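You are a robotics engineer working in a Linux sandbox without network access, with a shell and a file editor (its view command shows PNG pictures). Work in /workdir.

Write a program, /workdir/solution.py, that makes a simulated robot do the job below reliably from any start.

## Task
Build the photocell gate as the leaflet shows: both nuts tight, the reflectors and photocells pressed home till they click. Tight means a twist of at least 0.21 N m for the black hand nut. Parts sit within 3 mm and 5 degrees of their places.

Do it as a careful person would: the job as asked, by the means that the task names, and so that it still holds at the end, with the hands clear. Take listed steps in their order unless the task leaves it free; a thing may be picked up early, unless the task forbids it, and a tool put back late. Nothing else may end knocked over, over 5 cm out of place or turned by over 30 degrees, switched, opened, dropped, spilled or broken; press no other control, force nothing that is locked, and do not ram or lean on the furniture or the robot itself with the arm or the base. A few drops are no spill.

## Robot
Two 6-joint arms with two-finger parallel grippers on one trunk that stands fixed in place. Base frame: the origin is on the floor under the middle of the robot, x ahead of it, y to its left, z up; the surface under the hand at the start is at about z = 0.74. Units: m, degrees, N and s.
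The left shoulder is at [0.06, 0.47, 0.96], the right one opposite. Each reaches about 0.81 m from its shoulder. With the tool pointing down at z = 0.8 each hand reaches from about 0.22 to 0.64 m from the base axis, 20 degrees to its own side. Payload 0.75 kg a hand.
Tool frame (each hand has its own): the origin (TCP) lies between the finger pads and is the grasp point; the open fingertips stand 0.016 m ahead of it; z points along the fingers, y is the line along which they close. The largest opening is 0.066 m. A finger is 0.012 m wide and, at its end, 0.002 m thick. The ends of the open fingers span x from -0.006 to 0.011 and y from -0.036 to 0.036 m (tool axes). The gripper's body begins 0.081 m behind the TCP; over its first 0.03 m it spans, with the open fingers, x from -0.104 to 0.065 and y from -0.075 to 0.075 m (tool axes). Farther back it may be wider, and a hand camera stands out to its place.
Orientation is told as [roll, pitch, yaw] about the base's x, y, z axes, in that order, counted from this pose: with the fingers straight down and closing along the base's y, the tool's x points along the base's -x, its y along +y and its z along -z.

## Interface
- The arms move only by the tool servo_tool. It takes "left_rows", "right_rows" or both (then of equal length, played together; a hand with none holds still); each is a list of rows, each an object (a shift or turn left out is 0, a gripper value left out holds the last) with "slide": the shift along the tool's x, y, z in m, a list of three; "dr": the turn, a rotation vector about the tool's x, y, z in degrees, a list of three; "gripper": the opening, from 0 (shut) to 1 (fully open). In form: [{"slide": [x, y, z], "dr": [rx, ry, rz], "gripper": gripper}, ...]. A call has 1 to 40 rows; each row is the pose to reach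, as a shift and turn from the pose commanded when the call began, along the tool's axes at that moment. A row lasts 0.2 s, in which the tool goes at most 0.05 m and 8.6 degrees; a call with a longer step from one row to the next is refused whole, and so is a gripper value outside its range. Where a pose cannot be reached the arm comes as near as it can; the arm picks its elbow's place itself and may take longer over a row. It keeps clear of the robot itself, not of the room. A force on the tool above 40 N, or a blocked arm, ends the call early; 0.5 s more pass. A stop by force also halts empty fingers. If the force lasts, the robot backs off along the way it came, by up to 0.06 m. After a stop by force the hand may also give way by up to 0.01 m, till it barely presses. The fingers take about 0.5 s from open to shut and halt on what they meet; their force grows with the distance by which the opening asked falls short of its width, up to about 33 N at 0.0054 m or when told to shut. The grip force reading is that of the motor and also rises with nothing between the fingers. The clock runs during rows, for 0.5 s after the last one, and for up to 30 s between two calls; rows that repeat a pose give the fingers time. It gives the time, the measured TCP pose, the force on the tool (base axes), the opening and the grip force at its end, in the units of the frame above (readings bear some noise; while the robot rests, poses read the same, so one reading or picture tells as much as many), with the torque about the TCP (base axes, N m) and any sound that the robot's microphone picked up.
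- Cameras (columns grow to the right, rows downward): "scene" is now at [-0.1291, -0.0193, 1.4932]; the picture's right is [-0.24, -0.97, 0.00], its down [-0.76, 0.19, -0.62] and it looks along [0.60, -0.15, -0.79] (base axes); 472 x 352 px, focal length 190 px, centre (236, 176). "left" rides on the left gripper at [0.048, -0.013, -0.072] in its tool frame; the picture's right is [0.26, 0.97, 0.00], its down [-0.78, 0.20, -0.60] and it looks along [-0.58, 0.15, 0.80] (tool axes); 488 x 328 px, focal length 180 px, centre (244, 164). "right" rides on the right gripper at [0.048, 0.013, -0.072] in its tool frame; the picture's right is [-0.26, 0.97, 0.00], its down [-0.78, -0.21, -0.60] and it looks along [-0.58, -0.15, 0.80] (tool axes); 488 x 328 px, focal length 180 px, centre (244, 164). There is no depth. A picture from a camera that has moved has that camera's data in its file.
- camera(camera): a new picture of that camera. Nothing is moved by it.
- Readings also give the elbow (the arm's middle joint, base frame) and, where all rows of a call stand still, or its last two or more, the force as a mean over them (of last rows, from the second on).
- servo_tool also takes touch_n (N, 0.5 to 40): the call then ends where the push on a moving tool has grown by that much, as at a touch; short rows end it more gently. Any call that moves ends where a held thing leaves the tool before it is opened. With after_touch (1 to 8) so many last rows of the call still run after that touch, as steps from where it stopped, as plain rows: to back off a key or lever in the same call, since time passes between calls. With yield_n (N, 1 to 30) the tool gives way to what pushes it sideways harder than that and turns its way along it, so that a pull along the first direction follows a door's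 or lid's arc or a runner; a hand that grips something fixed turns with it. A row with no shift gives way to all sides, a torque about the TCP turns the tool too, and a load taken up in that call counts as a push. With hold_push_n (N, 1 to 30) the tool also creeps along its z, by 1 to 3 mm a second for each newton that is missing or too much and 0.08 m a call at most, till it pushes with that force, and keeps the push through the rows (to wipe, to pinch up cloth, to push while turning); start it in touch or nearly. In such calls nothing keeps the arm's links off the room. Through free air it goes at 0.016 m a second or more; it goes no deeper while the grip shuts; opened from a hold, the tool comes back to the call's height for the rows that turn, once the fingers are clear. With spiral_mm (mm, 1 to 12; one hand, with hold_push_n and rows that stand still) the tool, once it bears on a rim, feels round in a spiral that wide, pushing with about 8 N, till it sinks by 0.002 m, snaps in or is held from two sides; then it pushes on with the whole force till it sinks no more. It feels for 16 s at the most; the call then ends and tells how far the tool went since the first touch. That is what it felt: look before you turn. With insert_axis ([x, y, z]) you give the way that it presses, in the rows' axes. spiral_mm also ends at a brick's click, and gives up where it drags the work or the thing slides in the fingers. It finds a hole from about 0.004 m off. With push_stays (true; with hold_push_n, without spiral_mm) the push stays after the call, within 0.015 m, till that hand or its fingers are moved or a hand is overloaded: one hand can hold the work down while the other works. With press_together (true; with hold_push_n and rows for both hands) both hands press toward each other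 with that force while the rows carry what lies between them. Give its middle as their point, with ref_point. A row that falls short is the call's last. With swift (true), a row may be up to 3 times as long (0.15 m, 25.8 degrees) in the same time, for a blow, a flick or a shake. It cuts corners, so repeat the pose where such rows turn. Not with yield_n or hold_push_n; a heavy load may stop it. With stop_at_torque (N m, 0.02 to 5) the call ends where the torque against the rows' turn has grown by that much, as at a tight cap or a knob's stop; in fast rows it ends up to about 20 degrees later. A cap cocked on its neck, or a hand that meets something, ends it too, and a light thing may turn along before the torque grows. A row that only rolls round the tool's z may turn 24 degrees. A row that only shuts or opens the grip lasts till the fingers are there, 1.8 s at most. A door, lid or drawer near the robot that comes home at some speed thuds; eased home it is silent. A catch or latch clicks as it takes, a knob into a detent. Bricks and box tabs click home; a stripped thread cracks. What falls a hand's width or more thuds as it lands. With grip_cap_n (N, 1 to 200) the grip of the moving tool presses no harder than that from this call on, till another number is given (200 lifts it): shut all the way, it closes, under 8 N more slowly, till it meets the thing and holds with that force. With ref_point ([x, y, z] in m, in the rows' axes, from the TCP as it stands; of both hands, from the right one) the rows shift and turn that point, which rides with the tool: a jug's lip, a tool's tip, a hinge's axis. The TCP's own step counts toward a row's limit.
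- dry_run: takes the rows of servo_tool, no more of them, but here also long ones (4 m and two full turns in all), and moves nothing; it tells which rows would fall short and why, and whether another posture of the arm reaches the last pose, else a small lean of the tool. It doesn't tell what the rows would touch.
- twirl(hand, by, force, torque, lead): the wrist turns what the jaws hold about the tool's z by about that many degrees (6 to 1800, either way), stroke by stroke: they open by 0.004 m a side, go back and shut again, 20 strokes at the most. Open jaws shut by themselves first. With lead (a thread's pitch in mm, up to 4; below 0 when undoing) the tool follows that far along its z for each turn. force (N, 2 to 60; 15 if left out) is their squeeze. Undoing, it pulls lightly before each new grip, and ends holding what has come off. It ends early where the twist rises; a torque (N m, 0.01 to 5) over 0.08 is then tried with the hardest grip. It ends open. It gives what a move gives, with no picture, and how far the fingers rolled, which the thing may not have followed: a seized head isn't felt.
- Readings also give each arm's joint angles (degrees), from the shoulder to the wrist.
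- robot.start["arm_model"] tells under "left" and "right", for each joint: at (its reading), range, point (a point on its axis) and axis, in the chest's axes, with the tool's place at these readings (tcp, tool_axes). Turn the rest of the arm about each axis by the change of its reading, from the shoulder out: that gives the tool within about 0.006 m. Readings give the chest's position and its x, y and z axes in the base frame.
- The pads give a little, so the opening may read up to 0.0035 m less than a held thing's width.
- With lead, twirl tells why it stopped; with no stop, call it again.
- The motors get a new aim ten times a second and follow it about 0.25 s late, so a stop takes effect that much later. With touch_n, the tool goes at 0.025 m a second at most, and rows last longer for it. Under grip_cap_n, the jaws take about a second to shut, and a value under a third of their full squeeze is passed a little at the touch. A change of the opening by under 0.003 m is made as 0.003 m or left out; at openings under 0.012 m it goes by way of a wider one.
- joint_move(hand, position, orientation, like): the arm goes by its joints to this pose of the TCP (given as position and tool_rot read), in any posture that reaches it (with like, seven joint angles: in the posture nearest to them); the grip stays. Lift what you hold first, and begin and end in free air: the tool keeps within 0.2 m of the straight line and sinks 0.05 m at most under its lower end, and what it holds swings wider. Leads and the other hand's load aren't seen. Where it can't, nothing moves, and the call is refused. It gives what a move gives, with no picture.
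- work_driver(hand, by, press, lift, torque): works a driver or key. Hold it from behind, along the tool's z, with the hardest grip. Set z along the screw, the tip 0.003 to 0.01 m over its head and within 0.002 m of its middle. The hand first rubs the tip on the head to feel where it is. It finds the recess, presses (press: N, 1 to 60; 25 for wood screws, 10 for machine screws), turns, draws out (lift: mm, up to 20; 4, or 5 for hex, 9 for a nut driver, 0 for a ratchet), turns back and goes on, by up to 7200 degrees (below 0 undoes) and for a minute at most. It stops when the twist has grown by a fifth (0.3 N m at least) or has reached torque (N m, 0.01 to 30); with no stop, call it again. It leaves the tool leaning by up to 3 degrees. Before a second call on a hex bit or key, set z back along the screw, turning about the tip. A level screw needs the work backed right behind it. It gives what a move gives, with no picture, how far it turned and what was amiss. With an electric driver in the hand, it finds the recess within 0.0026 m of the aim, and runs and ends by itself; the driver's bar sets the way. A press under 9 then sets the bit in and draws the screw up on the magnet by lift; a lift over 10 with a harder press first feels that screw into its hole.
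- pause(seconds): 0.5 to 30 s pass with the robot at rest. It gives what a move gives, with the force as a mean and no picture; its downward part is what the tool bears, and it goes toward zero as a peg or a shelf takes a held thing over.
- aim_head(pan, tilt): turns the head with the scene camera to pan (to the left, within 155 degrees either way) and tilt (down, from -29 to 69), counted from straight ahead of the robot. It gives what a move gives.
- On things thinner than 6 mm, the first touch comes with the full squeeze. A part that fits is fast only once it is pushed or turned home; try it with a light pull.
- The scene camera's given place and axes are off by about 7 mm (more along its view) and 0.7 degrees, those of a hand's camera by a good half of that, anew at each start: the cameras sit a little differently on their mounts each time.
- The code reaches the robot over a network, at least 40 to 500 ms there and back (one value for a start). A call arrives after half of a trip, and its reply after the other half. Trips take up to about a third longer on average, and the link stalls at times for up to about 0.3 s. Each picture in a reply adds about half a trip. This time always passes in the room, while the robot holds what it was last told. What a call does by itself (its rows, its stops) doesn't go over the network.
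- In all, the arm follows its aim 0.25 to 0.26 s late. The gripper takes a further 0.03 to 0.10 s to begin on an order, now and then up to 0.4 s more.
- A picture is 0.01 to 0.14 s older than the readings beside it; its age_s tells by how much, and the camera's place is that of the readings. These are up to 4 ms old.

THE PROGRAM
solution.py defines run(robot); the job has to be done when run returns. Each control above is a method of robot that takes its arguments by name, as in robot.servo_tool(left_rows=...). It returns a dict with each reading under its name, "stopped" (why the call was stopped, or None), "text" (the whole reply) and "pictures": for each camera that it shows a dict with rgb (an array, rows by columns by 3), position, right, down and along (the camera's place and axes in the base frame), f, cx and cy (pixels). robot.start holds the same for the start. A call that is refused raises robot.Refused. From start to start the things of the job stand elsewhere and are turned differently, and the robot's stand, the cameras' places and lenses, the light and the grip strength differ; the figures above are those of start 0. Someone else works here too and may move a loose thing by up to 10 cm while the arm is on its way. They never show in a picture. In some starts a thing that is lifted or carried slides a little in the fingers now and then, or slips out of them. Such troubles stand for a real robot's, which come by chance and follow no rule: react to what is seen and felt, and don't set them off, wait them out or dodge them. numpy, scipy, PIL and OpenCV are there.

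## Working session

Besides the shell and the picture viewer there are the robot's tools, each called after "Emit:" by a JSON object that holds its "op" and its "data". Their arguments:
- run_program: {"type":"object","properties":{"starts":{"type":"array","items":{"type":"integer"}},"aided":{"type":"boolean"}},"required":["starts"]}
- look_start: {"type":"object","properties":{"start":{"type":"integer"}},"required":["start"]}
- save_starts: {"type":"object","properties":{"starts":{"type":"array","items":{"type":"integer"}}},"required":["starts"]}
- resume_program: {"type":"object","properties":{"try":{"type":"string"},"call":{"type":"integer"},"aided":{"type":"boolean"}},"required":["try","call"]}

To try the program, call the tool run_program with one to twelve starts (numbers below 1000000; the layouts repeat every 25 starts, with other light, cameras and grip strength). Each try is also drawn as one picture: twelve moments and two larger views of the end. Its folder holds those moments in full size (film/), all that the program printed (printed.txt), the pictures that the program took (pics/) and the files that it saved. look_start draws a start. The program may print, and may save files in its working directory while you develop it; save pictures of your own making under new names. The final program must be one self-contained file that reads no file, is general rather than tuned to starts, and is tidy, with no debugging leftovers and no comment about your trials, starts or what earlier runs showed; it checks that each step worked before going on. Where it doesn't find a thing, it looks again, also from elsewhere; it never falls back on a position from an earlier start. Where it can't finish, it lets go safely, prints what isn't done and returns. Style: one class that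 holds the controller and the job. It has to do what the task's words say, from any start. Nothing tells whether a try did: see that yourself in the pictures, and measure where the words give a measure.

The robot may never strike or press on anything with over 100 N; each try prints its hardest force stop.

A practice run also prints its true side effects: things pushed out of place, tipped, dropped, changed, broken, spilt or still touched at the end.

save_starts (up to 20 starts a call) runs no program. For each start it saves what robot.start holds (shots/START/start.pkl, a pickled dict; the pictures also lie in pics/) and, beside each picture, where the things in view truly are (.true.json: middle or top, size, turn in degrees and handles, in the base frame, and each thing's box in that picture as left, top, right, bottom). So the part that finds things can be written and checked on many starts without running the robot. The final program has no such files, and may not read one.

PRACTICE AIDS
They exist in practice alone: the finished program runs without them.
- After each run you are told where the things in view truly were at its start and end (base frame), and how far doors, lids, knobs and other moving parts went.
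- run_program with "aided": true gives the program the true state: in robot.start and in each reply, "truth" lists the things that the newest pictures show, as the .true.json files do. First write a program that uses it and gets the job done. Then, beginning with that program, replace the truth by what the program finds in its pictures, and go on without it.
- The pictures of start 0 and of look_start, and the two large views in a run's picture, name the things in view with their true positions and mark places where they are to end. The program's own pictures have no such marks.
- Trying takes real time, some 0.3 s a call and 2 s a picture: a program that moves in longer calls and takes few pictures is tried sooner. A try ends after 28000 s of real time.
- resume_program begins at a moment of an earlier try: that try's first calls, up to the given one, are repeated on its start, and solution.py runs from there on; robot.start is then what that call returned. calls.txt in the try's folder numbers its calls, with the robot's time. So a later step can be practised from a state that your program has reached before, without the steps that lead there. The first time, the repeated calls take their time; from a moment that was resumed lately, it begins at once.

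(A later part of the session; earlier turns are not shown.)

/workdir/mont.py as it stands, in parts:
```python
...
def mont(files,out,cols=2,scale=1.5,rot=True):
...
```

```bash
cd /workdir; cp -r src src026; for s in 36 41; do echo == $s; grep -v "settle\|bear " runs/026_start$s/log.txt | cut -c1-330 | tail -n +1 | head -90; done
```

```text
== 36
[27 59s] survey [] bas(461,44,741 y92 t0)t3 pos(546,245,745 y91 t0)t3 pos(545,297,746 y91 t0)t3 bar(578,73,740 y83 t0)t3 blo(329,157,740 y24 t0)t3 blo(473,239,740 y59 t0)t3 ref(323,-193,740 y-0 t0)t3 ref(372,54,740 y-1 t0)t3 ref(522,-324,740 y0 t0)t3 nut(480,-207,740 y-2 t0)t3 nut(362,-59,740 y0 t0)t3 pho(540,-174,740 y-2 t0)t3 
[27 59s] tow base (461,44,741 y92 t0) 20.0 ('left', '(369,376,741 y106 t0)', ['block', 'block'])
[27 59s] pick left block (329,157,740 y24 t0) lean 0
[35 71s]   holds 27.0 in hand off [-1.   0.1 -0.   0.1 -0.8 -0.2] 0.93 0.86
[43 89s]   put at (540,460,740 y-1 t0) now (541,462,740 y-1 t0) 0.89 0.97
[43 89s] tow base (461,44,741 y93 t0) 20.0 ('left', '(370,356,741 y106 t0)', ['block'])
[43 89s] pick left block (473,238,740 y59 t0) lean 5
[52 109s]   SLID block [-0.2  0.4  0.8 -2.5 -2.6  0. ] 1 0.92 0.97
[52 109s]   holds 27.0 in hand off [ 0.3  0.4  1.  -2.5 -2.6  0. ] 0.92 0.97
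[54 115s]   SLID block [ 0.  -0.1  2.5 -0.2  1.5 -0.4] 1 0.87 0.97
[59 122s]   put at (300,120,740 y124 t0) now (298,119,740 y125 t0) 0.96 0.98
[59 122s] tow base (461,44,741 y93 t0) 20.0 ('left', '(369,376,741 y106 t0)', [])
[87 157s] checkpoint reflector-52_87
[87 157s] pick left reflector (373,53,740 y-1 t0) lean 0
[96 171s]   holds 29.1 in hand off [-0.1  0.2 -2.6  0.6  0.3 -0. ] 1.00 0.99
SETBACK the base is not where it was
[105 189s]   put at (400,120,740 y-1 t0) now (399,120,740 y-1 t0) 0.95 0.99
[105 189s] search ['base']
[107 194s] searched [] bas(300,374,741 y102 t0)t1 pos(546,244,745 y91 t0)t3 pos(546,296,745 y90 t0)t3 bar(578,72,740 y83 t0)t3 blo(541,460,740 y-1 t0)t3 blo(299,120,740 y125 t0)t3 ref(324,-193,740 y0 t0)t3 ref(399,120,740 y-1 t0)t2 ref(522,-324,739 y0 t0)t3 nut(481,-207,740 y-1 t0)t3 nut(363,-59,740 y-0 t0)t3 pho(540,-174,740 y-
[108 196s] checkpoint reflector-52_108
[108 196s] pick left reflector (399,120,740 y-1 t0) lean 0
[117 209s]   holds 29.1 in hand off [-1.   0.1 -1.4 -0.1  0.3 -0. ] 1.00 0.99
[123 219s]   lined up [0. 0.] reflector est [-51.9  -0.6  31.5] z-axis [ 0.2 -0.1] yaw 0.3 fit 0.99 0.99 0.71 TRUE [-52.2  -1.1  35. ] tilt 1 yaw 42
[127 227s]   feel_in True sunk 4.2
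  [131] servo_tool: heard: snap
[132 233s]   press_home True sunk 7.2
[136 238s]   accept? reflector est [-51.8   0.2  20.7] z-axis [0.  0.6] yaw -0.2 fit 1.00 0.99 1.00 TRUE [-52.   -0.1  21. ] tilt 0 yaw 42
[136 238s] DONE reflector -52
[136 238s] tow base (301,374,741 y102 t0) 2.5 ('left', '(323,372,741 y92 t0)', [])
SETBACK the base is not where it was
[138 241s] search ['base']
[140 244s] searched [] bas(301,374,741 y102 t0)t1 pos(546,244,745 y90 t0)t3 pos(546,296,745 y90 t0)t3 bar(578,72,740 y83 t0)t3 blo(541,460,740 y-1 t0)t3 blo(299,120,740 y125 t0)t3 ref(324,-193,740 y0 t0)t3 ref(522,-324,739 y0 t0)t3 nut(481,-207,740 y-1 t0)t3 nut(363,-59,740 y-0 t0)t3 pho(540,-174,740 y-1 t0)t3 pho(600,-142,742 y
[140 244s] tow base (301,374,741 y102 t0) 2.5 ('left', '(323,372,741 y92 t0)', [])
[157 267s] checkpoint reflector0_157
[157 267s] pick right reflector (324,-192,740 y-0 t0) lean 0
[167 286s]   holds 29.1 in hand off [-0.5 -0.4 -0.8 -1.   0.1  0. ] 1.00 0.99
[174 298s]   put at (300,0,740 y18 t0) now (298,-1,740 y19 t0) 0.93 0.99
[174 298s] pick left reflector (298,-1,740 y19 t0) lean 0
[183 318s]   holds 28.2 in hand off [-1.8  0.1 -0.6  0.2  0.1 -0. ] 1.00 0.99
[188 329s]   lined up [0. 0.] reflector est [-0.1 -0.5 33.1] z-axis [-0.1 -0.6] yaw -29.9 fit 1.00 0.99 0.66 TRUE [-0. -1. 35.] tilt 1 yaw 12
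[192 337s]   feel_in True sunk 3.9
  [196] servo_tool: heard: snap
[197 342s]   press_home True sunk 7.7
[201 347s]   accept? reflector est [-0.3  0.4 20.5] z-axis [0.6 0.3] yaw -0.0 fit 0.96 0.99 1.00 TRUE [ 0. -0. 21.] tilt 0 yaw 12
[201 347s] DONE reflector 0
[202 348s] checkpoint reflector52_202
[202 348s] pick right reflector (523,-324,739 y1 t0) lean 0
[211 364s]   holds 28.2 in hand off [ 0.9  0.1 -0.2 -0.5  0.2 -0.2] 0.96 0.99
[218 378s]   put at (300,0,740 y48 t0) now (299,-0,740 y48 t0) 0.94 0.99
[218 378s] pick left reflector (299,-0,740 y48 t0) lean 0
[229 400s]   holds 28.8 in hand off [-1.5  0.  -1.2 -0.2  0.2 -0. ] 1.00 0.99
[236 414s]   lined up [0. 0.] reflector est [51.9  0.1 32.6] z-axis [-0.  -0.1] yaw -0.6 fit 1.00 0.99 0.71 TRUE [53.   2.1 34. ] tilt 1 yaw 39
[240 422s]   feel_in True sunk 5.4
  [244] servo_tool: heard: snap
[245 428s]   press_home True sunk 7.0
[249 432s]   accept? reflector est [51.6  0.5 20.9] z-axis [0.3 0.4] yaw -0.2 fit 1.00 0.99 1.00 TRUE [52.   0.1 21. ] tilt 0 yaw 39
[249 432s] DONE reflector 52
[250 434s] checkpoint post-108_250
[250 434s] pick left post (546,244,745 y90 t0) lean 0
SETBACK the post is not where it was
[254 442s] search ['post']
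[256 448s] searched [] bas(323,375,741 y92 t0)t3 pos(546,244,745 y90 t0)t1 pos(546,296,745 y90 t0)t3 bar(578,72,740 y82 t0)t3 blo(541,460,740 y-1 t0)t3 blo(299,120,740 y125 t0)t3 nut(480,-206,740 y0 t0)t3 nut(363,-59,740 y-2 t0)t3 pho(540,-174,740 y-0 t0)t3 pho(599,-142,742 y1 t0)t3 pho(410,-253,740 y1 t0)t3
[257 449s] checkpoint post-108_257
[257 449s] pick left post (546,296,745 y90 t0) lean 0
SETBACK the post is not where it was
[261 456s] search ['post']
[263 461s] searched [] bas(323,375,741 y92 t0)t3 pos(546,244,745 y91 t0)t3 pos(546,296,745 y90 t0)t1 bar(579,72,740 y82 t0)t3 blo(542,460,740 y-1 t0)t3 blo(299,120,740 y125 t0)t3 nut(480,-206,740 y0 t0)t3 nut(363,-59,740 y-2 t0)t3 pho(540,-174,740 y-1 t0)t3 pho(599,-142,742 y1 t0)t3 pho(409,-252,740 y1 t0)t3
[264 463s] checkpoint post-108_264
[264 463s] pick left post (546,244,745 y91 t0) lean 0
[276 482s]   holds 14.1 in hand off [-1.4  0.2 -1.  -0.2  0.5  0.1] 0.86 0.46
[280 489s]   lined up [0. 0.] post est [-108.4   -0.2  114.7] z-axis [0.1 0.1] yaw -0.2 fit 0.95 0.68 0.69 TRUE [-108.     0.9  117. ] tilt 1 yaw 0
[284 495s]   feel_in True sunk 8.3
[287 499s]   press_home True sunk 25.4
[291 503s]   accept? post est [-107.7   -0.8   82.3] z-axis [ 0.  -0.5] yaw -0.5 fit 0.88 0.86 0.85 TRUE [-108.    -1.1   85. ] tilt 0 yaw 0
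[291 503s] DONE post -108
[292 505s] checkpoint post108_292
[292 505s] pick left post (546,296,745 y90 t0) lean 0
SETBACK the post is not where it was
[296 511s] search ['post']
[298 514s] searched [] bas(323,375,741 y91 t0)t3 pos(546,296,745 y90 t0)t1 bar(579,72,740 y82 t0)t3 blo(542,460,740 y-1 t0)t3 blo(299,120,740 y125 t0)t3 nut(481,-206,740 y0 t0)t3 nut(363,-59,740 y-2 t0)t3 pho(540,-174,740 y-1 t0)t3 pho(599,-142,742 y2 t1)t3 pho(409,-253,740 y1 t0)t3
[299 515s] checkpoint post108_299
[299 515s] pick left post (546,296,745 y90 t0) lean 0
SETBACK the post is not where it was
[303 520s] search ['post']
[305 522s] searched [] bas(323,375,741 y91 t0)t3 pos(546,296,745 y90 t0)t1 bar(578,72,740 y82 t0)t3 blo(542,460,740 y-1 t0)t3 blo(299,120,740 y125 t0)t3 nut(481,-206,740 y0 t0)t3 nut(363,-59,740 y-2 t0)t3 pho(540,-174,740 y-1 t0)t3 pho(599,-142,742 y2 t1)t3 pho(409,-253,740 y1 t0)t3
[306 524s] checkpoint post108_306
[306 524s] pick left post (546,296,745 y90 t0) lean 0
SETBACK the post is not where it was
[310 528s] search ['post']
[312 531s] searched [] bas(323,375,741 y91 t0)t3 pos(546,296,745 y90 t0)t1 bar(579,72,740 y82 t0)t3 blo(542,461,740 y-1 t0)t3 blo(299,120,740 y125 t0)t3 nut(481,-206,740 y0 t0)t3 nut(363,-59,740 y-2 t0)t3 pho(540,-174,740 y-1 t0)t3 pho(599,-142,742 y2 t1)t3 pho(409,-253,740 y1 t0)t3
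== 41
[27 59s] survey [] bas(441,-17,741 y84 t0)t3 pos(552,246,745 y90 t1)t3 pos(552,298,745 y89 t1)t3 bar(610,38,740 y93 t0)t3 blo(358,266,740 y161 t0)t2 blo(442,359,740 y26 t0)t3 ref(311,33,740 y-0 t0)t3 ref(378,-267,740 y-1 t0)t3 ref(485,-204,740 y-0 t0)t3 pho(272,-123,740 y-0 t0)t3 pho(486,-297,740 y-1 t0)t3 nut(281,-252,740 y1 t0
[27 59s] tow base (441,-17,741 y84 t0) 21.8 ('left', '(350,316,741 y106 t0)', ['block', 'block'])
[27 59s] pick left block (358,266,740 y161 t0) lean 0
[36 72s]   holds 26.9 in hand off [ 0.5  0.1  0.4 -0.1 -0.5  0.2] 0.83 0.85
[38 78s]   SLID block [ 0.   0.   1.9  0.2  0.  -0.1] 1 0.84 0.81
[43 86s]   put at (540,460,740 y179 t0) now (543,460,740 y178 t0) 0.85 0.98
[43 86s] tow base (441,-17,741 y84 t0) 21.8 ('left', '(349,316,741 y106 t0)', ['block'])
[43 86s] pick left block (442,359,740 y26 t0) lean 0
[51 98s]   holds 26.9 in hand off [ 0.3  0.2  0.4 -0.1 -0.3 -0.2] 0.85 0.79
[58 110s]   put at (440,500,740 y5 t0) now (440,500,740 y4 t0) 0.91 0.98
[58 110s] tow base (441,-17,741 y84 t0) 21.8 ('left', '(349,316,741 y106 t0)', [])
[89 154s] checkpoint reflector-52_89
[89 154s] pick left reflector (311,33,740 y-0 t0) lean 0
[97 168s]   holds 28.6 in hand off [ 0.1  0.2 -2.3  0.2 -0.2 -0.1] 1.00 0.99
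[101 175s]   lined up [0. 0.] reflector est [-51.5   0.4  33.1] z-axis [-0.1 -0.5] yaw 15.2 fit 1.00 0.99 0.70 TRUE [-51.7  -0.5  34. ] tilt 0 yaw 34
[104 183s]   feel_in True sunk 5.6
  [107] servo_tool: heard: snap
[108 187s]   press_home True sunk 7.0
[112 192s]   accept? reflector est [-51.9   0.5  21.1] z-axis [0.9 0.5] yaw 0.3 fit 0.94 0.99 1.00 TRUE [-51.4   0.5  21. ] tilt 0 yaw 34
[112 192s] DONE reflector -52
[113 194s] checkpoint reflector0_113
[113 194s] pick right reflector (378,-267,740 y-1 t0) lean 0
SETBACK the reflector is not where it was
[117 205s] checkpoint reflector0_117
[117 205s] pick right reflector (484,-204,739 y-0 t0) lean 0
[125 216s]   holds 28.3 in hand off [-1.3 -0.1 -0.8  0.2 -0.1  0.1] 1.00 0.99
[132 229s]   put at (320,20,740 y32 t0) now (318,20,740 y32 t0) 0.96 0.99
[132 229s] pick left reflector (318,20,740 y32 t0) lean 0
[141 250s]   SLID reflector [ 0.7  0.2 -1.4 -0.2  0.5  0. ] 1 1.00 0.99
[141 250s]   holds 28.8 in hand off [ 0.5  0.2 -1.5 -0.2  0.3  0. ] 1.00 0.99
[145 258s]   lined up [0. 0.] reflector est [ 0.1 -0.2 33.3] z-axis [ 0.1 -0.6] yaw 44.9 fit 1.00 0.99 0.71 TRUE [-0.2 -1.  34. ] tilt 0 yaw -45
[148 266s]   feel_in True sunk 4.3
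  [151] servo_tool: heard: snap
[152 271s]   press_home True sunk 6.8
[156 275s]   accept? reflector est [ 0.   0.4 21.4] z-axis [0.9 0.8] yaw 0.3 fit 0.92 0.99 1.00 TRUE [-0.  0. 21.] tilt 0 yaw -44
[156 275s] DONE reflector 0
[157 277s] checkpoint reflector52_157
[157 277s] pick right reflector (372,-212,740 y0 t0) lean 0
[166 294s]   holds 28.8 in hand off [-0.5 -0.1  0.2 -0.2 -0.1  0.1] 0.98 0.99
[173 306s]   put at (320,20,740 y17 t0) now (317,19,740 y18 t0) 0.91 0.99
[173 306s] pick left reflector (317,19,740 y18 t0) lean 0
[185 332s]   SLID reflector [ 1.9  0.1 -0.6 -0.9  0.4  0. ] 1 1.00 0.98
[185 332s]   holds 28.6 in hand off [ 1.7  0.1 -2.7 -0.9  0.3  0. ] 1.00 0.98
[189 340s]   lined up [0. 0.] reflector est [52.4 -0.4 32.7] z-axis [ 0.1 -0.2] yaw 45.0 fit 0.92 0.99 0.73 TRUE [52.1 -1.7 34. ] tilt 1 yaw 3
[195 355s]   feel_in True sunk 5.2
  [198] servo_tool: heard: snap
[199 359s]   press_home True sunk 7.0
[203 365s]   accept? reflector est [51.9  0.5 21.4] z-axis [-0.5  1. ] yaw -0.0 fit 0.97 0.99 1.00 TRUE [52.4 -0.7 21. ] tilt 0 yaw 3
[203 365s] DONE reflector 52
[204 367s] checkpoint post-108_204
[204 367s] pick left post (551,246,745 y89 t0) lean 0
SETBACK the post is not where it was
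[208 375s] search ['post']
[210 380s] searched [] bas(349,316,741 y104 t0)t3 pos(551,246,745 y89 t0)t1 pos(551,299,745 y90 t0)t3 bar(609,38,740 y94 t0)t3 blo(542,459,740 y179 t0)t3 blo(440,499,740 y4 t0)t3 pho(271,-122,740 y-0 t0)t3 pho(485,-296,740 y1 t0)t3 nut(281,-251,740 y1 t0)t3 nut(544,-392,740 y0 t0)t3 pho(651,-276,740 y1 t0)t3
[211 382s] checkpoint post-108_211
[211 382s] pick left post (551,299,745 y90 t0) lean 0
SETBACK the post is not where it was
[215 389s] search ['post']
[217 394s] searched [] bas(349,316,741 y104 t0)t3 pos(551,246,745 y90 t0)t3 pos(551,299,745 y90 t0)t1 bar(609,38,740 y94 t0)t3 blo(542,459,740 y179 t0)t3 blo(439,499,740 y4 t0)t3 pho(271,-122,740 y-0 t0)t3 pho(485,-296,740 y1 t0)t3 nut(281,-251,740 y1 t0)t3 nut(544,-392,740 y0 t0)t3 pho(651,-276,740 y1 t0)t3
[218 396s] checkpoint post-108_218
[218 396s] pick left post (551,246,745 y90 t0) lean 0
SETBACK the post is not where it was
[222 403s] search ['post']
[224 409s] searched [] bas(349,316,741 y104 t0)t3 pos(551,246,745 y90 t0)t1 pos(551,299,745 y90 t0)t3 bar(610,38,740 y94 t0)t3 blo(542,459,740 y179 t0)t3 blo(440,499,740 y4 t0)t3 pho(271,-122,740 y-0 t0)t3 pho(485,-296,740 y1 t0)t3 nut(281,-251,740 y1 t0)t3 nut(544,-392,740 y0 t0)t3 pho(651,-276,740 y1 t0)t3
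[225 410s] checkpoint post-108_225
[225 410s] pick left post (551,299,745 y90 t0) lean 0
SETBACK the post is not where it was
[229 417s] search ['post']
[231 423s] searched [] bas(349,316,741 y104 t0)t3 pos(551,246,745 y90 t0)t3 pos(551,299,745 y90 t0)t1 bar(609,38,740 y94 t0)t3 blo(542,459,740 y179 t0)t3 blo(439,499,740 y4 t0)t3 pho(271,-122,740 y-0 t0)t3 pho(485,-296,740 y1 t0)t3 nut(281,-251,740 y1 t0)t3 nut(544,-393,740 y0 t0)t3 pho(651,-276,740 y1 t0)t3
[232 425s] checkpoint post-108_232
[232 425s] pick left post (551,246,745 y90 t0) lean 0
SETBACK the post is not where it was
[236 432s] search ['post']
[238 437s] searched [] bas(349,316,741 y104 t0)t3 pos(551,246,745 y90 t0)t1 pos(551,299,745 y90 t0)t3 bar(610,38,740 y94 t0)t3 blo(542,459,740 y179 t0)t3 blo(439,499,740 y4 t0)t3 pho(271,-122,740 y-0 t0)t3 pho(485,-296,740 y1 t0)t3 nut(281,-251,740 y1 t0)t3 nut(544,-393,740 y0 t0)t3 pho(651,-276,740 y1 t0)t3
[239 439s] checkpoint post-108_239
[239 439s] pick left post (551,299,745 y90 t0) lean 0
SETBACK the post is not where it was
[243 446s] search ['post']
[245 452s] searched [] bas(349,316,741 y104 t0)t3 pos(551,246,745 y90 t0)t3 pos(551,299,745 y90 t0)t1 bar(609,38,740 y94 t0)t3 blo(542,459,740 y179 t0)t3 blo(439,499,740 y4 t0)t3 pho(271,-122,740 y-0 t0)t3 pho(485,-296,740 y1 t0)t3 nut(281,-252,740 y1 t0)t3 nut(544,-393,740 y0 t0)t3 pho(651,-276,740 y1 t0)t3
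[246 453s] checkpoint post-108_246
[246 453s] pick left post (551,246,745 y90 t0) lean 0
SETBACK the post is not where it was
[250 460s] search ['post']
[252 466s] searched [] bas(349,316,741 y104 t0)t3 pos(551,246,745 y90 t0)t1 pos(551,299,745 y90 t0)t3 bar(610,38,740 y94 t0)t3 blo(542,459,740 y179 t0)t3 blo(440,499,740 y4 t0)t3 pho(271,-122,740 y-0 t0)t3 pho(485,-296,740 y1 t0)t3 nut(281,-252,740 y1 t0)t3 nut(544,-393,740 y0 t0)t3 pho(651,-276,740 y2 t0)t3
[253 467s] checkpoint post-108_253
[253 467s] pick left post (551,299,745 y90 t0) lean 0
[261 481s]   SLID post [ 1.8 -0.6  6.8  4.2 18.2 -1.1] 1 0.47 0.33
[261 481s]   holds 14.2 in hand off [ 2.1 -0.5  6.2  4.2 18.2 -1.1] 0.47 0.33
[264 488s]   SLID post [-0.  0.  0.  0.  0.  0.] 2 0.27 0.07
[267 494s]   SLID post [-0.  0.  0.  0.  0.  0.] 2 0.26 0.07
```

```bash
cd /workdir; sed -n 140,540p src/c_filter.py
```

```text
        self.last_look = {hand: self.tool(hand) for hand in HANDS}
        self.things, self.table_edge, self.last_seen, self.not_found = [], None, [], []
        self.aim = {hand: self.joints(hand) + SAG for hand in HANDS}
        self.aim_known, self.sounds, self.steps = dict.fromkeys(HANDS, False), "", STEPS

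    # ------------------------------------------------------------ what is known

    def opening(self, hand):
        return self.reading[hand + "_gripper_width"]

    def joints(self, hand):
        axes = Rotation.from_euler("xyz", self.reading[hand + "_tool_rot"], degrees=True).as_matrix()
        return backward(hand, frame(self.reading[hand + "_position"], axes) @ DOWN)

    def tool(self, hand):
        return calibrated(hand, self.joints(hand), self.errors[hand])

    def pose(self, thing):
        if thing.parent is None:
            return thing.local
        return (self.tool(thing.parent) if thing.parent in HANDS else self.pose(thing.parent)) @ thing.local

    def middle(self, thing):
        return apply(self.pose(thing), thing.shape.middle)

    def all_of(self, kind):
        return [thing for thing in self.things if thing.kind == kind]

    @property
    def base(self):
        for base in self.all_of("base"):
            return base
        raise Setback("the base is not found")

    def fitted(self, kind, place):
        return next((thing for thing in self.all_of(kind) if thing.seat == place), None)

    def missing(self):
        return [kind for kind in HANDLING if sum(thing.trust > 0 for thing in self.all_of(kind)) < KINDS[kind].count]

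    def add(self, kind, parent, local, spread):
        used = [thing.rows.start for thing in self.things]
        first = next(row for row in range(self.rows["scene"].stop, 10 ** 4, 6) if row not in used)
        self.covariance = np.pad(self.covariance, (0, max(0, first + 6 - len(self.covariance))))
        thing = Record(rows=slice(first, first + 6), kind=kind, shape=MODELS[kind], trust=1, fit=None, seat=None)
        self.things.append(thing)
        self.attach(thing, parent, local, spread)
        return thing

    def forget(self, thing):
        self.last_seen.append(self.middle(thing))
        self.things = [other for other in self.things if other is not thing and other.parent is not thing]

    def knows(self, thing):
        return any(other is thing for other in self.things)

    def attach(self, thing, parent, local, spread):
        """Lets a thing go with a hand, with the base or with the table (None) from now on."""
        thing.parent, thing.local = parent, local
        self.covariance[thing.rows] = self.covariance[:, thing.rows] = 0
        self.loosen(thing, spread)

    @staticmethod
    def slack(thing, spread):
        """A thing's covariance for doubts in its parent's axes, about the finger pads or else its own origin."""
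        lever = adjoint(inverse(thing.local) @ frame(PAD if thing.parent in HANDS else thing.local[:3, 3]))
        return lever * spread ** 2 @ lever.T

    def loosen(self, thing, spread):
        self.covariance[thing.rows, thing.rows] += self.slack(thing, spread)

    def correct(self, change):
        self.errors = {name: errors + change[self.rows[name]] for name, errors in self.errors.items()}
        for thing in self.things:
            thing.local = thing.local @ twist(change[thing.rows])

    def off_table(self, points):
        """How far points lie outside the table's edge (below zero: inside)."""
        return (points[..., :2] @ self.table_edge[:, :2].T + self.table_edge[:, 2]).max(-1)

    # ------------------------------------------------------------ seeing

    def camera_pose(self, view, errors=None):
        errors = self.errors[view.camera] if errors is None else errors
        if view.camera == "scene":
            return view.given @ twist(errors)
        return calibrated(view.camera, view.joints, errors) @ self.eye[view.camera]

    def fingers(self, opening):
        return [np.diag([1, side, 1, 1]) @ frame(Y * opening / 2) for side in (1, -1)]

    def take_view(self, camera):
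        picture = self.robot.camera(camera=camera)["pictures"][camera]
        axes = Rotation.from_matrix(np.c_[picture["right"], picture["down"], picture["along"]]).as_matrix()
        view = Record(camera=camera, focal=picture["f"], centre=np.array([picture["cx"], picture["cy"]]) - 0.5,
                      size=np.array(picture["rgb"].shape[1::-1]), given=frame(picture["position"], axes), fingers=[])
        if camera in HANDS:
            view.joints = backward(camera, view.given @ inverse(CAMERA[camera]))
            view.fingers = [(FINGER, inverse(self.eye[camera]) @ pose, MM) for pose in self.fingers(self.opening(camera))]
            self.forget_local_error(camera)
        view.clear = ~grown(sum((silhouette(view, FINGER, pose) for _, pose, _ in view.fingers), np.zeros(view.size[::-1])), 2)
        ground = self.ground(view)
        near = np.all(np.abs(ground[..., :2] - [0.5, 0]) < [0.25, 0.45], -1)
        describe(view, picture["rgb"].astype(np.float32), near & view.clear)
        if self.table_edge is None:
            solid = cv2.morphologyEx(view.table.astype(np.uint8), cv2.MORPH_OPEN, np.ones((5, 5)))
            labels = cv2.connectedComponents(solid)[1]
            top = labels == np.bincount(labels[near & (solid > 0)]).argmax()
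            self.table_edge = ConvexHull(cv2.approxPolyDP(cv2.convexHull(np.float32(ground[top, :2])), 0.02, True)[:, 0]).equations
        return view

    def forget_local_error(self, hand):
        """What the calibration leaves unexplained holds only near the pose where it was seen."""
        moved = untwist(inverse(self.last_look[hand]) @ self.tool(hand))
        kept = 0.9 * np.exp(-norm(moved[:3]) / 0.12 - norm(moved[3:]) / 0.7)
        rows = slice(self.rows[hand].stop - 6, self.rows[hand].stop)
        self.errors[hand][18:] *= kept
        self.covariance[rows] *= kept
        self.covariance[:, rows] *= kept
        self.covariance[rows, rows] += np.diag(LOCAL_DOUBT ** 2) * (1 - kept ** 2)
        self.last_look[hand] = self.tool(hand)

    def ground(self, view, pixels=None, height=TABLE):
        """Where the rays through pixels (all, if left out) meet a level plane."""
        if pixels is None:
            pixels = np.dstack(np.meshgrid(*map(np.arange, view.size)))
        camera = self.camera_pose(view)
        rays = (pixels - view.centre) / view.focal @ camera[:3, :2].T + camera[:3, 2]
        return camera[:3, 3] + rays * (height - camera[2, 3]) / np.minimum(rays[..., 2:], -1e-3)

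    def placed(self, view):
        """Every thing's pose in the camera's frame."""
        to_camera = inverse(self.camera_pose(view))
        return [inverse(self.eye[view.camera]) @ thing.local if thing.parent == view.camera else to_camera @ self.pose(thing)
                for thing in self.things]

    def blockers(self, view, thing, poses):
        return view.fingers + [(other.shape, at, 0.5 * MM) for other, at in zip(self.things, poses) if other is not thing]

    def outlines(self, view, things):
        """For those of the things that show: the thing, its pose in the camera's frame and its edges."""
        poses, found = self.placed(view), []
        for thing, pose in zip(self.things, poses):
            if any(thing is other for other in things):
                edges = outline(view, thing.shape, pose, self.blockers(view, thing, poses))
                if edges.weights.sum() > 3:
                    found.append((thing, pose, edges))
        return found

    def lever(self, view, thing, pose):
        """How a thing's twist in the camera's frame depends on the filter's state."""
        lever = np.zeros((6, len(self.covariance)))
        lever[:, thing.rows] = adjoint(pose)
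        if thing.parent != view.camera:
            lever[:, self.rows[view.camera]] = -view.lever
            if thing.parent is not None:
                lever[:, thing.parent.rows] = adjoint(pose @ inverse(thing.local))
        return lever

    def refine(self, view, shape, pose, covariance, blockers, tries=1):
        """Fits one model alone, with its doubt given as a twist in the camera's frame. Gives the best fit, if any."""
        first, fits = outline(view, shape, pose, blockers), []
        for _ in range(tries if first.weights.sum() > 3 else 0):
            change = search(view, first, covariance, self.random)[0]
            for reach in (3, 2, 2):
                edges = outline(view, shape, twist(change) @ pose, blockers)
                if edges.weights.sum() < 3:
                    break
                fit = measure(view, edges, reach)
                pull = np.linalg.solve(np.eye(6) + fit.matrix @ covariance, fit.vector + fit.matrix @ change)
                change = covariance @ pull
            else:
                fit.pose, fit.score = twist(change) @ pose, fit.size * (fit.match + 0.3 * fit.fill - 0.5) - 0.2 * pull @ change
                fits.append(fit)
        return max(fits, key=lambda fit: fit.score, default=None)

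    def follow_load(self, view, thing):
        """Finds how the held thing sits in the fingers. The farther it has slid, the more doubt is left."""
        blockers, to_camera, found = self.blockers(view, thing, self.placed(view)), inverse(self.eye[view.camera]), []
        for odds, swing, slip in SLIPS:
            if not any(fit.match > 0.8 - 0.01 * odds for _, fit, _ in found):
                pose = to_camera @ frame(PAD) @ turn(Y, swing) @ frame(-PAD) @ thing.local
                spread = self.covariance[thing.rows, thing.rows] + self.slack(thing, slip)
                fit = self.refine(view, thing.shape, pose, adjoint(pose) @ spread @ adjoint(pose).T, blockers, 10)
                found += [(fit.score - odds, fit, spread)] if self.fits(fit) else []
        if found:
            _, fit, self.covariance[thing.rows, thing.rows] = max(found, key=lambda item: item[0])
            thing.local = self.eye[view.camera] @ fit.pose

    def fit_things(self, view, things):
        """Moves the filter's state so that the things fit the picture. Gives the new covariance."""
        total = np.zeros(len(self.covariance))
        shown = self.outlines(view, things)
        standing = sorted((item for item in shown if item[0].parent != view.camera), key=lambda item: -item[2].weights.sum())
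        if standing:
            lever = self.lever(view, *standing[0][:2])
            spread = lever @ self.covariance @ lever.T
            edges = Record(**{name: np.concatenate([getattr(item[2], name) for item in standing])
                              for name in ("points", "normals", "weights", "colours")})
            if doubt(view, edges, spread) > 1.5:
                total = self.covariance @ lever.T @ np.linalg.solve(spread, search(view, edges, spread, self.random)[0])
                self.correct(total)
                shown = self.outlines(view, things)
        for thing, pose, edges in (item for item in shown if item[0].parent != view.camera):
            spread = adjoint(pose) @ self.covariance[thing.rows, thing.rows] @ adjoint(pose).T
            unsure = doubt(view, edges, spread) > 1.5 and edges.weights.sum() > 8 and thing.kind not in FIXED
            fit = unsure and self.refine(view, thing.shape, pose, spread, self.blockers(view, thing, self.placed(view)), 3)
            if fit:
                change = np.zeros(len(total))
                change[thing.rows] = untwist(inverse(pose) @ fit.pose)
                self.correct(change)
                total = total + change
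        covariance = self.covariance
        for reach in (5, 3, 2, 2):
            levers, matrix, vector = [], [], []
            for thing, pose, edges in self.outlines(view, things):
                thing.fit, lever = measure(view, edges, reach), self.lever(view, thing, pose)
                levers.append(lever)
                matrix.append(thing.fit.matrix @ lever)
                vector.append(thing.fit.vector + matrix[-1] @ total)
            if levers:
                spread, matrix = self.covariance @ np.vstack(levers).T, np.vstack(matrix)
                gain = spread @ np.linalg.inv(np.eye(len(matrix)) + matrix @ spread)
                change = gain @ np.concatenate(vector) - total
                self.correct(change)
                total, covariance = total + change, self.covariance - gain @ (matrix @ self.covariance)
        return (covariance + covariance.T) / 2

    def track(self, view):
        """Updates the filter from a picture, leaving out things that are not where they were."""
        camera = self.camera_pose(view)
        view.lever = np.transpose([untwist(inverse(camera) @ self.camera_pose(view, self.errors[view.camera] + 1e-6 * step)) / 1e-6
                                   for step in np.eye(len(self.errors[view.camera]))])
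        for thing in self.things:
            thing.fit = None
            if thing.parent is None and thing.kind not in FIXED + ("base",):
                self.loosen(thing, doubts(0.15, 0, 0, 0.1))
            elif thing.parent == view.camera:
                self.follow_load(view, thing)
        things = [thing for thing in self.things if thing.kind != "leaflet"
                  and (thing.parent not in HANDS or thing.parent == view.camera)]
        errors, poses = self.errors, [thing.local for thing in self.things]
        while True:
            covariance = self.fit_things(view, things)
            good = [thing for thing in things if self.fits(thing.fit)]
            if not any(thing.fit and not self.fits(thing.fit) for thing in things):
                break
            self.errors, things = errors, good
            for thing, pose in zip(self.things, poses):
                thing.local = pose
        self.covariance = covariance
        for thing in self.things:
            if thing.fit and thing.fit.share > 0.5 and thing.fit.size > 10 and thing.seat is None and thing.parent not in HANDS:
                gone = thing.fit.fill < 0.15 and thing.fit.match < 0.35
                thing.trust = min(thing.trust + (1 if self.fits(thing.fit) else -2 if gone else -1), 3)

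    @staticmethod
    def fits(fit):
        return fit is not None and fit.match > 0.45 and fit.fill > 0.25

    def detect(self, view, kind, perched=False):
        """Looks for things of a kind that nothing known explains: on the table, or else perched on something."""
        wanted, to_camera, found = KINDS[kind], inverse(self.camera_pose(view)), False
        free = view.free
        if perched:
            others = {RED, GREEN, BLUE, GREY, BLACK} - {wanted.colour}
            free = view.clear & ~grown(sum((silhouette(view, shape, pose, others) for shape, pose, _ in view.known), 0 * free), 2)
        count, labels, stats, centres = cv2.connectedComponentsWithStats(np.uint8(free & (view.colours[wanted.colour] > 0.5)))
        for label in 1 + np.argsort(-stats[1:, 4])[:8]:
            sure = [thing for thing in self.all_of(kind) if thing.seat is not None or thing.parent in HANDS
                    or (wanted.count == 1 or kind == "post" or perched) and thing.trust > 0 and (not thing.fit or self.fits(thing.fit))]
            if len(sure) >= wanted.count:
                break
            blob, heights = (labels == label) & (view.free | perched), np.arange(0, 0.15, 2 * MM)
            ray = apply(to_camera, [self.ground(view, centres[label], TABLE + height) for height in heights])
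            support = heights[hidden(ray, view.known).argmin()] + 2 * MM if perched else 0
            blur = ray[0, 2] / view.focal / MM
            if perched and (blur > 2.5 or self.room(MODELS["nut"], frame(ray[0]), view.known) > 0.035):
                continue
            if blob.sum() >= 8 and wanted.area[0] < blob.sum() * blur ** 2 < wanted.area[1]:
                pose = self.explain(view, kind, blob, wanted.rests if blur < 3.5 or kind == "post" else wanted.rests[:1], support)
                if pose is not None:
                    self.admit(kind, pose, resting_doubts(pose, 2 + 2 * blur))
                    self.account_for(view, MODELS[kind], to_camera @ pose)
                    found = True
        return found

    @staticmethod
    def account_for(view, shape, pose):
        view.free = view.free & ~grown(silhouette(view, shape, pose), 6 if shape is MODELS["leaflet"] else 2)
        view.known.append((shape, pose, 0.5 * MM))

    def explain(self, view, kind, blob, rests, support):
        """The pose of a kind of thing that explains a patch of its colour, if there is one. With support it may tilt."""
        shape, to_camera = MODELS[kind], inverse(self.camera_pose(view))
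        blockers = view.fingers + ([] if support else view.known)
        pixels, guesses = np.argwhere(blob)[:, ::-1], []
        for rest, period in rests:
            spot = apply(on_table(kind, rest), np.array(KINDS[kind].spot) * MM)
            points = self.ground(view, pixels, spot[2] + support)
            middle, long = points.mean(0), norm((rest[:3, :3] @ shape.half)[:2]) > 0.05
            if long:
                axis = np.linalg.eigh(np.cov(points[:, :2].T))[1][:, 1]
                yaws = heading(axis) - (90 if kind == "post" else 0) + np.arange(0, period, 180)
            else:
                yaws = np.arange(0, max(period, 1), 20)
            rise, tilt = (5, 12) if support else (0.5, 0.3 if rest is UPRIGHT else 3)
            for yaw in yaws:
                pose = frame(middle) @ turn(Z, yaw) @ frame(-spot) @ on_table(kind, rest)
                lever = adjoint(to_camera @ frame(middle) @ turn(Z, yaw))
                spread = lever * doubts(0.2 * shape.radius / MM if long else 4, rise, tilt, 8 * (period > 0)) ** 2 @ lever.T
                edges = outline(view, shape, to_camera @ pose, blockers)
                if edges.weights.sum() > 5:
                    change, score = search(view, edges, spread, self.random)
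                    guesses.append((score + 0.2 * (rest is UPRIGHT), twist(change) @ to_camera @ pose, spread / 9, rest))
        best, chosen = 0, None
        for _, pose, spread, rest in sorted(guesses, key=lambda guess: -guess[0])[:3]:
            fit = self.refine(view, shape, pose, spread, blockers, 4 if support else 1)
            if fit and fit.match > (0.55 if rest is UPRIGHT and not support else 0.7) and fit.fill > 0.4 and fit.share > 0.4:
                covered, pose = grown(silhouette(view, shape, fit.pose), 1)[blob].mean(), inverse(to_camera) @ fit.pose
                score = fit.match + 0.5 * fit.fill + covered + 0.12 * (rest is UPRIGHT)
                room = min(self.room(shape, fit.pose, view.known), over_table(shape, pose))
                if covered > 0.6 and score > best and -5.5 * MM < room < 0.01:
                    best, chosen = score, pose if support else self.rested(kind, pose)
        return chosen

    def is_reversed(self, view, thing, pose):
        """Tells whether a close picture shows that a thing is the other way round than it was taken to be."""
        ends = ENDS[thing.kind]
        eye = inverse(pose)[:3, 3] - Z * ends.length / 2 * MM
        if thing.kind == "post":
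            outlines = [outline(view, thing.shape, at, view.fingers) for at in (pose, reversed_pose("post", pose))]
            now, other = (measure(view, edges, 2).match if edges.weights.sum() > 30 else np.nan for edges in outlines)
            return other > now + 0.04
        if norm(eye) > 0.16 or abs(unit(eye)[2]) < 0.35 or thing.fit.share < 0.8:
            return False
        height = ends.length * (eye[2] > 0)
        inner, outer = (np.median(pixel_values(view.red[None], 0, project(view, apply(pose, prism(disc(size), height, height) * MM))))
                        for size in (ends.circle, 21))
        return (inner - outer > ends.limit) != (eye[2] > 0)

    @staticmethod
    def rested(kind, pose):
        """A pose laid exactly on the table. Blocks and the bar are the same either way up."""
        middle = apply(pose, MODELS[kind].middle)
        if kind in ("block", "bar") and pose[2, 2] < -0.7:
            pose = frame(middle) @ turn(pose[:3, 0], 180) @ frame(-middle) @ pose
        return on_table(kind, aligned(pose, middle, Z))

    def admit(self, kind, pose, spread):
        """Enters a thing that was found, in place of the one that it most likely is."""
        middle = apply(pose, MODELS[kind].middle)
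        same = [thing for thing in self.all_of(kind) if KINDS[kind].count == 1
                or thing.parent is None and norm(self.middle(thing) - middle) < 0.02]
        if kind == "stand":
            for thing in same:
                self.forget(thing)
            stand = self.add(kind, None, pose, spread)
            stand.shape = MODELS["empty stand"]
            for x in STAND_PLACES:
                self.add("post", stand, frame((x * MM, 0, 5 * MM)), doubts(0.4, 0.3, 0.5, 1.5))
        elif same:
            flipped = kind == "base" and same[0].local[:3, 0] @ pose[:3, 0] < 0
            self.attach(same[0], None, pose @ turn(Z, 180 * flipped), spread)
            same[0].trust, same[0].fit = 1, None
        else:
            self.add(kind, None, pose, spread)

    def look(self, camera):
        """Takes a picture, updates what is known, and finds things that are new or have moved."""
        view = self.take_view(camera)
        self.track(view)
        view.free, view.known = view.clear & (self.off_table(self.ground(view)) < -5 * MM), []
        for thing, pose in zip(self.things, self.placed(view)):
            if thing.kind in ENDS and thing.parent is None and self.fits(thing.fit) and self.is_reversed(view, thing, pose):
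                local = reversed_pose(thing.kind, thing.local)
                self.attach(thing, None, local, resting_doubts(local, 3))
            if thing.parent is not None or not thing.fit or self.fits(thing.fit) or thing.trust > 1 and thing.kind in FIXED:
                self.account_for(view, thing.shape, pose)
        found = [self.detect(view, kind) for kind in KINDS if kind != ("post" if camera == "scene" else "leaflet")]
        if self.last_seen and camera in HANDS:
            found += [self.detect(view, kind, True) for kind in self.missing() if kind != "base"]
        for thing in self.things:
            refuted = thing.trust < 0 or thing.trust == 0 and thing.kind not in self.missing()
            if refuted and (self.is_loose(thing) or getattr(thing.parent, "kind", None) == "base"):
                self.forget(thing)
        if any(found):
            trusts = [thing.trust for thing in self.things]
            self.track(view)
            for thing, trust in zip(self.things, trusts):
                thing.trust = trust
        return view
```

```bash
cd /workdir; cat mont.py rp.py; ls runs/026_start36/seen | sed -n 60,100p | tr '\n' ' '; python3 -c "
from mont import *
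mont(['runs/026_start36/seen/0252.jpg','runs/026_start36/seen/0254.jpg','runs/026_start41/seen/0208.jpg','runs/026_start36/seen/0303.jpg'],'/tmp/m.jpg',2,1,0)
"
```

```text
import sys,cv2,numpy as np
def mont(files,out,cols=2,scale=1.5,rot=True):
    ims=[]
    for f in files:
        im=cv2.imread(f) if isinstance(f,str) else f
        if rot and isinstance(f,str) and 'scene' not in f and 'film' not in f: im=im[::-1,::-1].copy()
        im=cv2.resize(im,None,fx=scale,fy=scale,interpolation=cv2.INTER_CUBIC)
        if isinstance(f,str): cv2.putText(im,f.split('/')[-1][:-4],(3,14),0,0.5,(0,255,255),1)
        ims.append(im)
    H=max(i.shape[0] for i in ims);W=max(i.shape[1] for i in ims)
    rows=(len(ims)+cols-1)//cols
    M=np.zeros((rows*H,cols*W,3),np.uint8)
    for k,i in enumerate(ims): M[k//cols*H:k//cols*H+i.shape[0],k%cols*W:k%cols*W+i.shape[1]]=i
    cv2.imwrite(out,M)
if __name__=='__main__':
    mont(sys.argv[4:],sys.argv[1],int(sys.argv[2]),float(sys.argv[3]))
# helpers to replay logged runs from checkpoints
from off import *
import glob,an14
def ck(run,pattern):
    out=[]
    for f in glob.glob(f'/workdir/runs/{run}/ck_{pattern}.pkl'): out.append(pickle.load(open(f,'rb')))
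    return sorted(out,key=lambda x:x[0])
def state(d):
    g=GateBuilder.__new__(GateBuilder);g.__dict__=pickle.loads(pickle.dumps(d));g.robot=Fake({},{})
    for t in g.things: t.shape=MODELS['empty stand' if t.kind=='stand' else t.kind]
    return g
def replies(run): return an14.load(f'/workdir/runs/{run}/replies.pkl')
def P(p): return '(%.0f,%.0f,%.0f y%.0f t%.0f)'%(*p[:3,3]*1e3,heading(p[:3,0]),angle(p[:3,2],Z))
import functools
replies=functools.lru_cache(8)(replies)
def at(run,n,after=False):
    "controller as it was before (after) the look with call number n"
    g=state(pickle.load(open(f'/workdir/runs/{run}/states/{n}{"a" if after else ""}.pkl','rb')));c,k,r=replies(run)[n]
    g.cam=k['camera'];g.robot.pic=r['pictures'][g.cam];g.truth=r.get('truth',[]);return g
def looks(run): return sorted(int(os.path.basename(f)[:-5]) for f in glob.glob(f'/workdir/runs/{run}/states/*a.pkl'))
def rectify(g,t,v,z0=-5,z1=90,w=16,s=10):
    pose=g.placed(v)[[x is t for x in g.things].index(True)];eye=inverse(pose)[:3,3];side=unit(np.cross(Z,eye))
    zz,uu=np.meshgrid(np.arange(z0,z1,1/s),np.arange(-w,w,1/s));pts=apply(pose,(zz[...,None]*Z+uu[...,None]*side)*MM)
    im=cv2.remap(g.robot.pic['rgb'][...,::-1],project(v,pts).astype(np.float32),None,cv2.INTER_CUBIC)
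    im=(255*(im/255.)**.7).astype(np.uint8)
    for z in range(0,z1,5): im[:14 if z%10==0 else 7,int((z-z0)*s)]=(0,0,255)
    for u in range(-15,16,5): im[min(int((u+w)*s),len(im)-1),::6]=(255,0,0)
    return im
0223.jpg 0229.jpg 0231.jpg 0233.jpg 0249.jpg 0252.jpg 0254.jpg 0256.jpg 0259.jpg 0261.jpg 0263.jpg 0266.jpg 0268.jpg 0276.jpg 0278.jpg 0280.jpg 0291.jpg 0294.jpg 0296.jpg 0298.jpg 0301.jpg 0303.jpg 0305.jpg 0308.jpg 0310.jpg 0312.jpg 0315.jpg 0317.jpg 0319.jpg 0322.jpg 0324.jpg 0326.jpg 0329.jpg 0331.jpg 0333.jpg 0336.jpg 0338.jpg 0340.jpg 0343.jpg 0345.jpg 0347.jpg 
```

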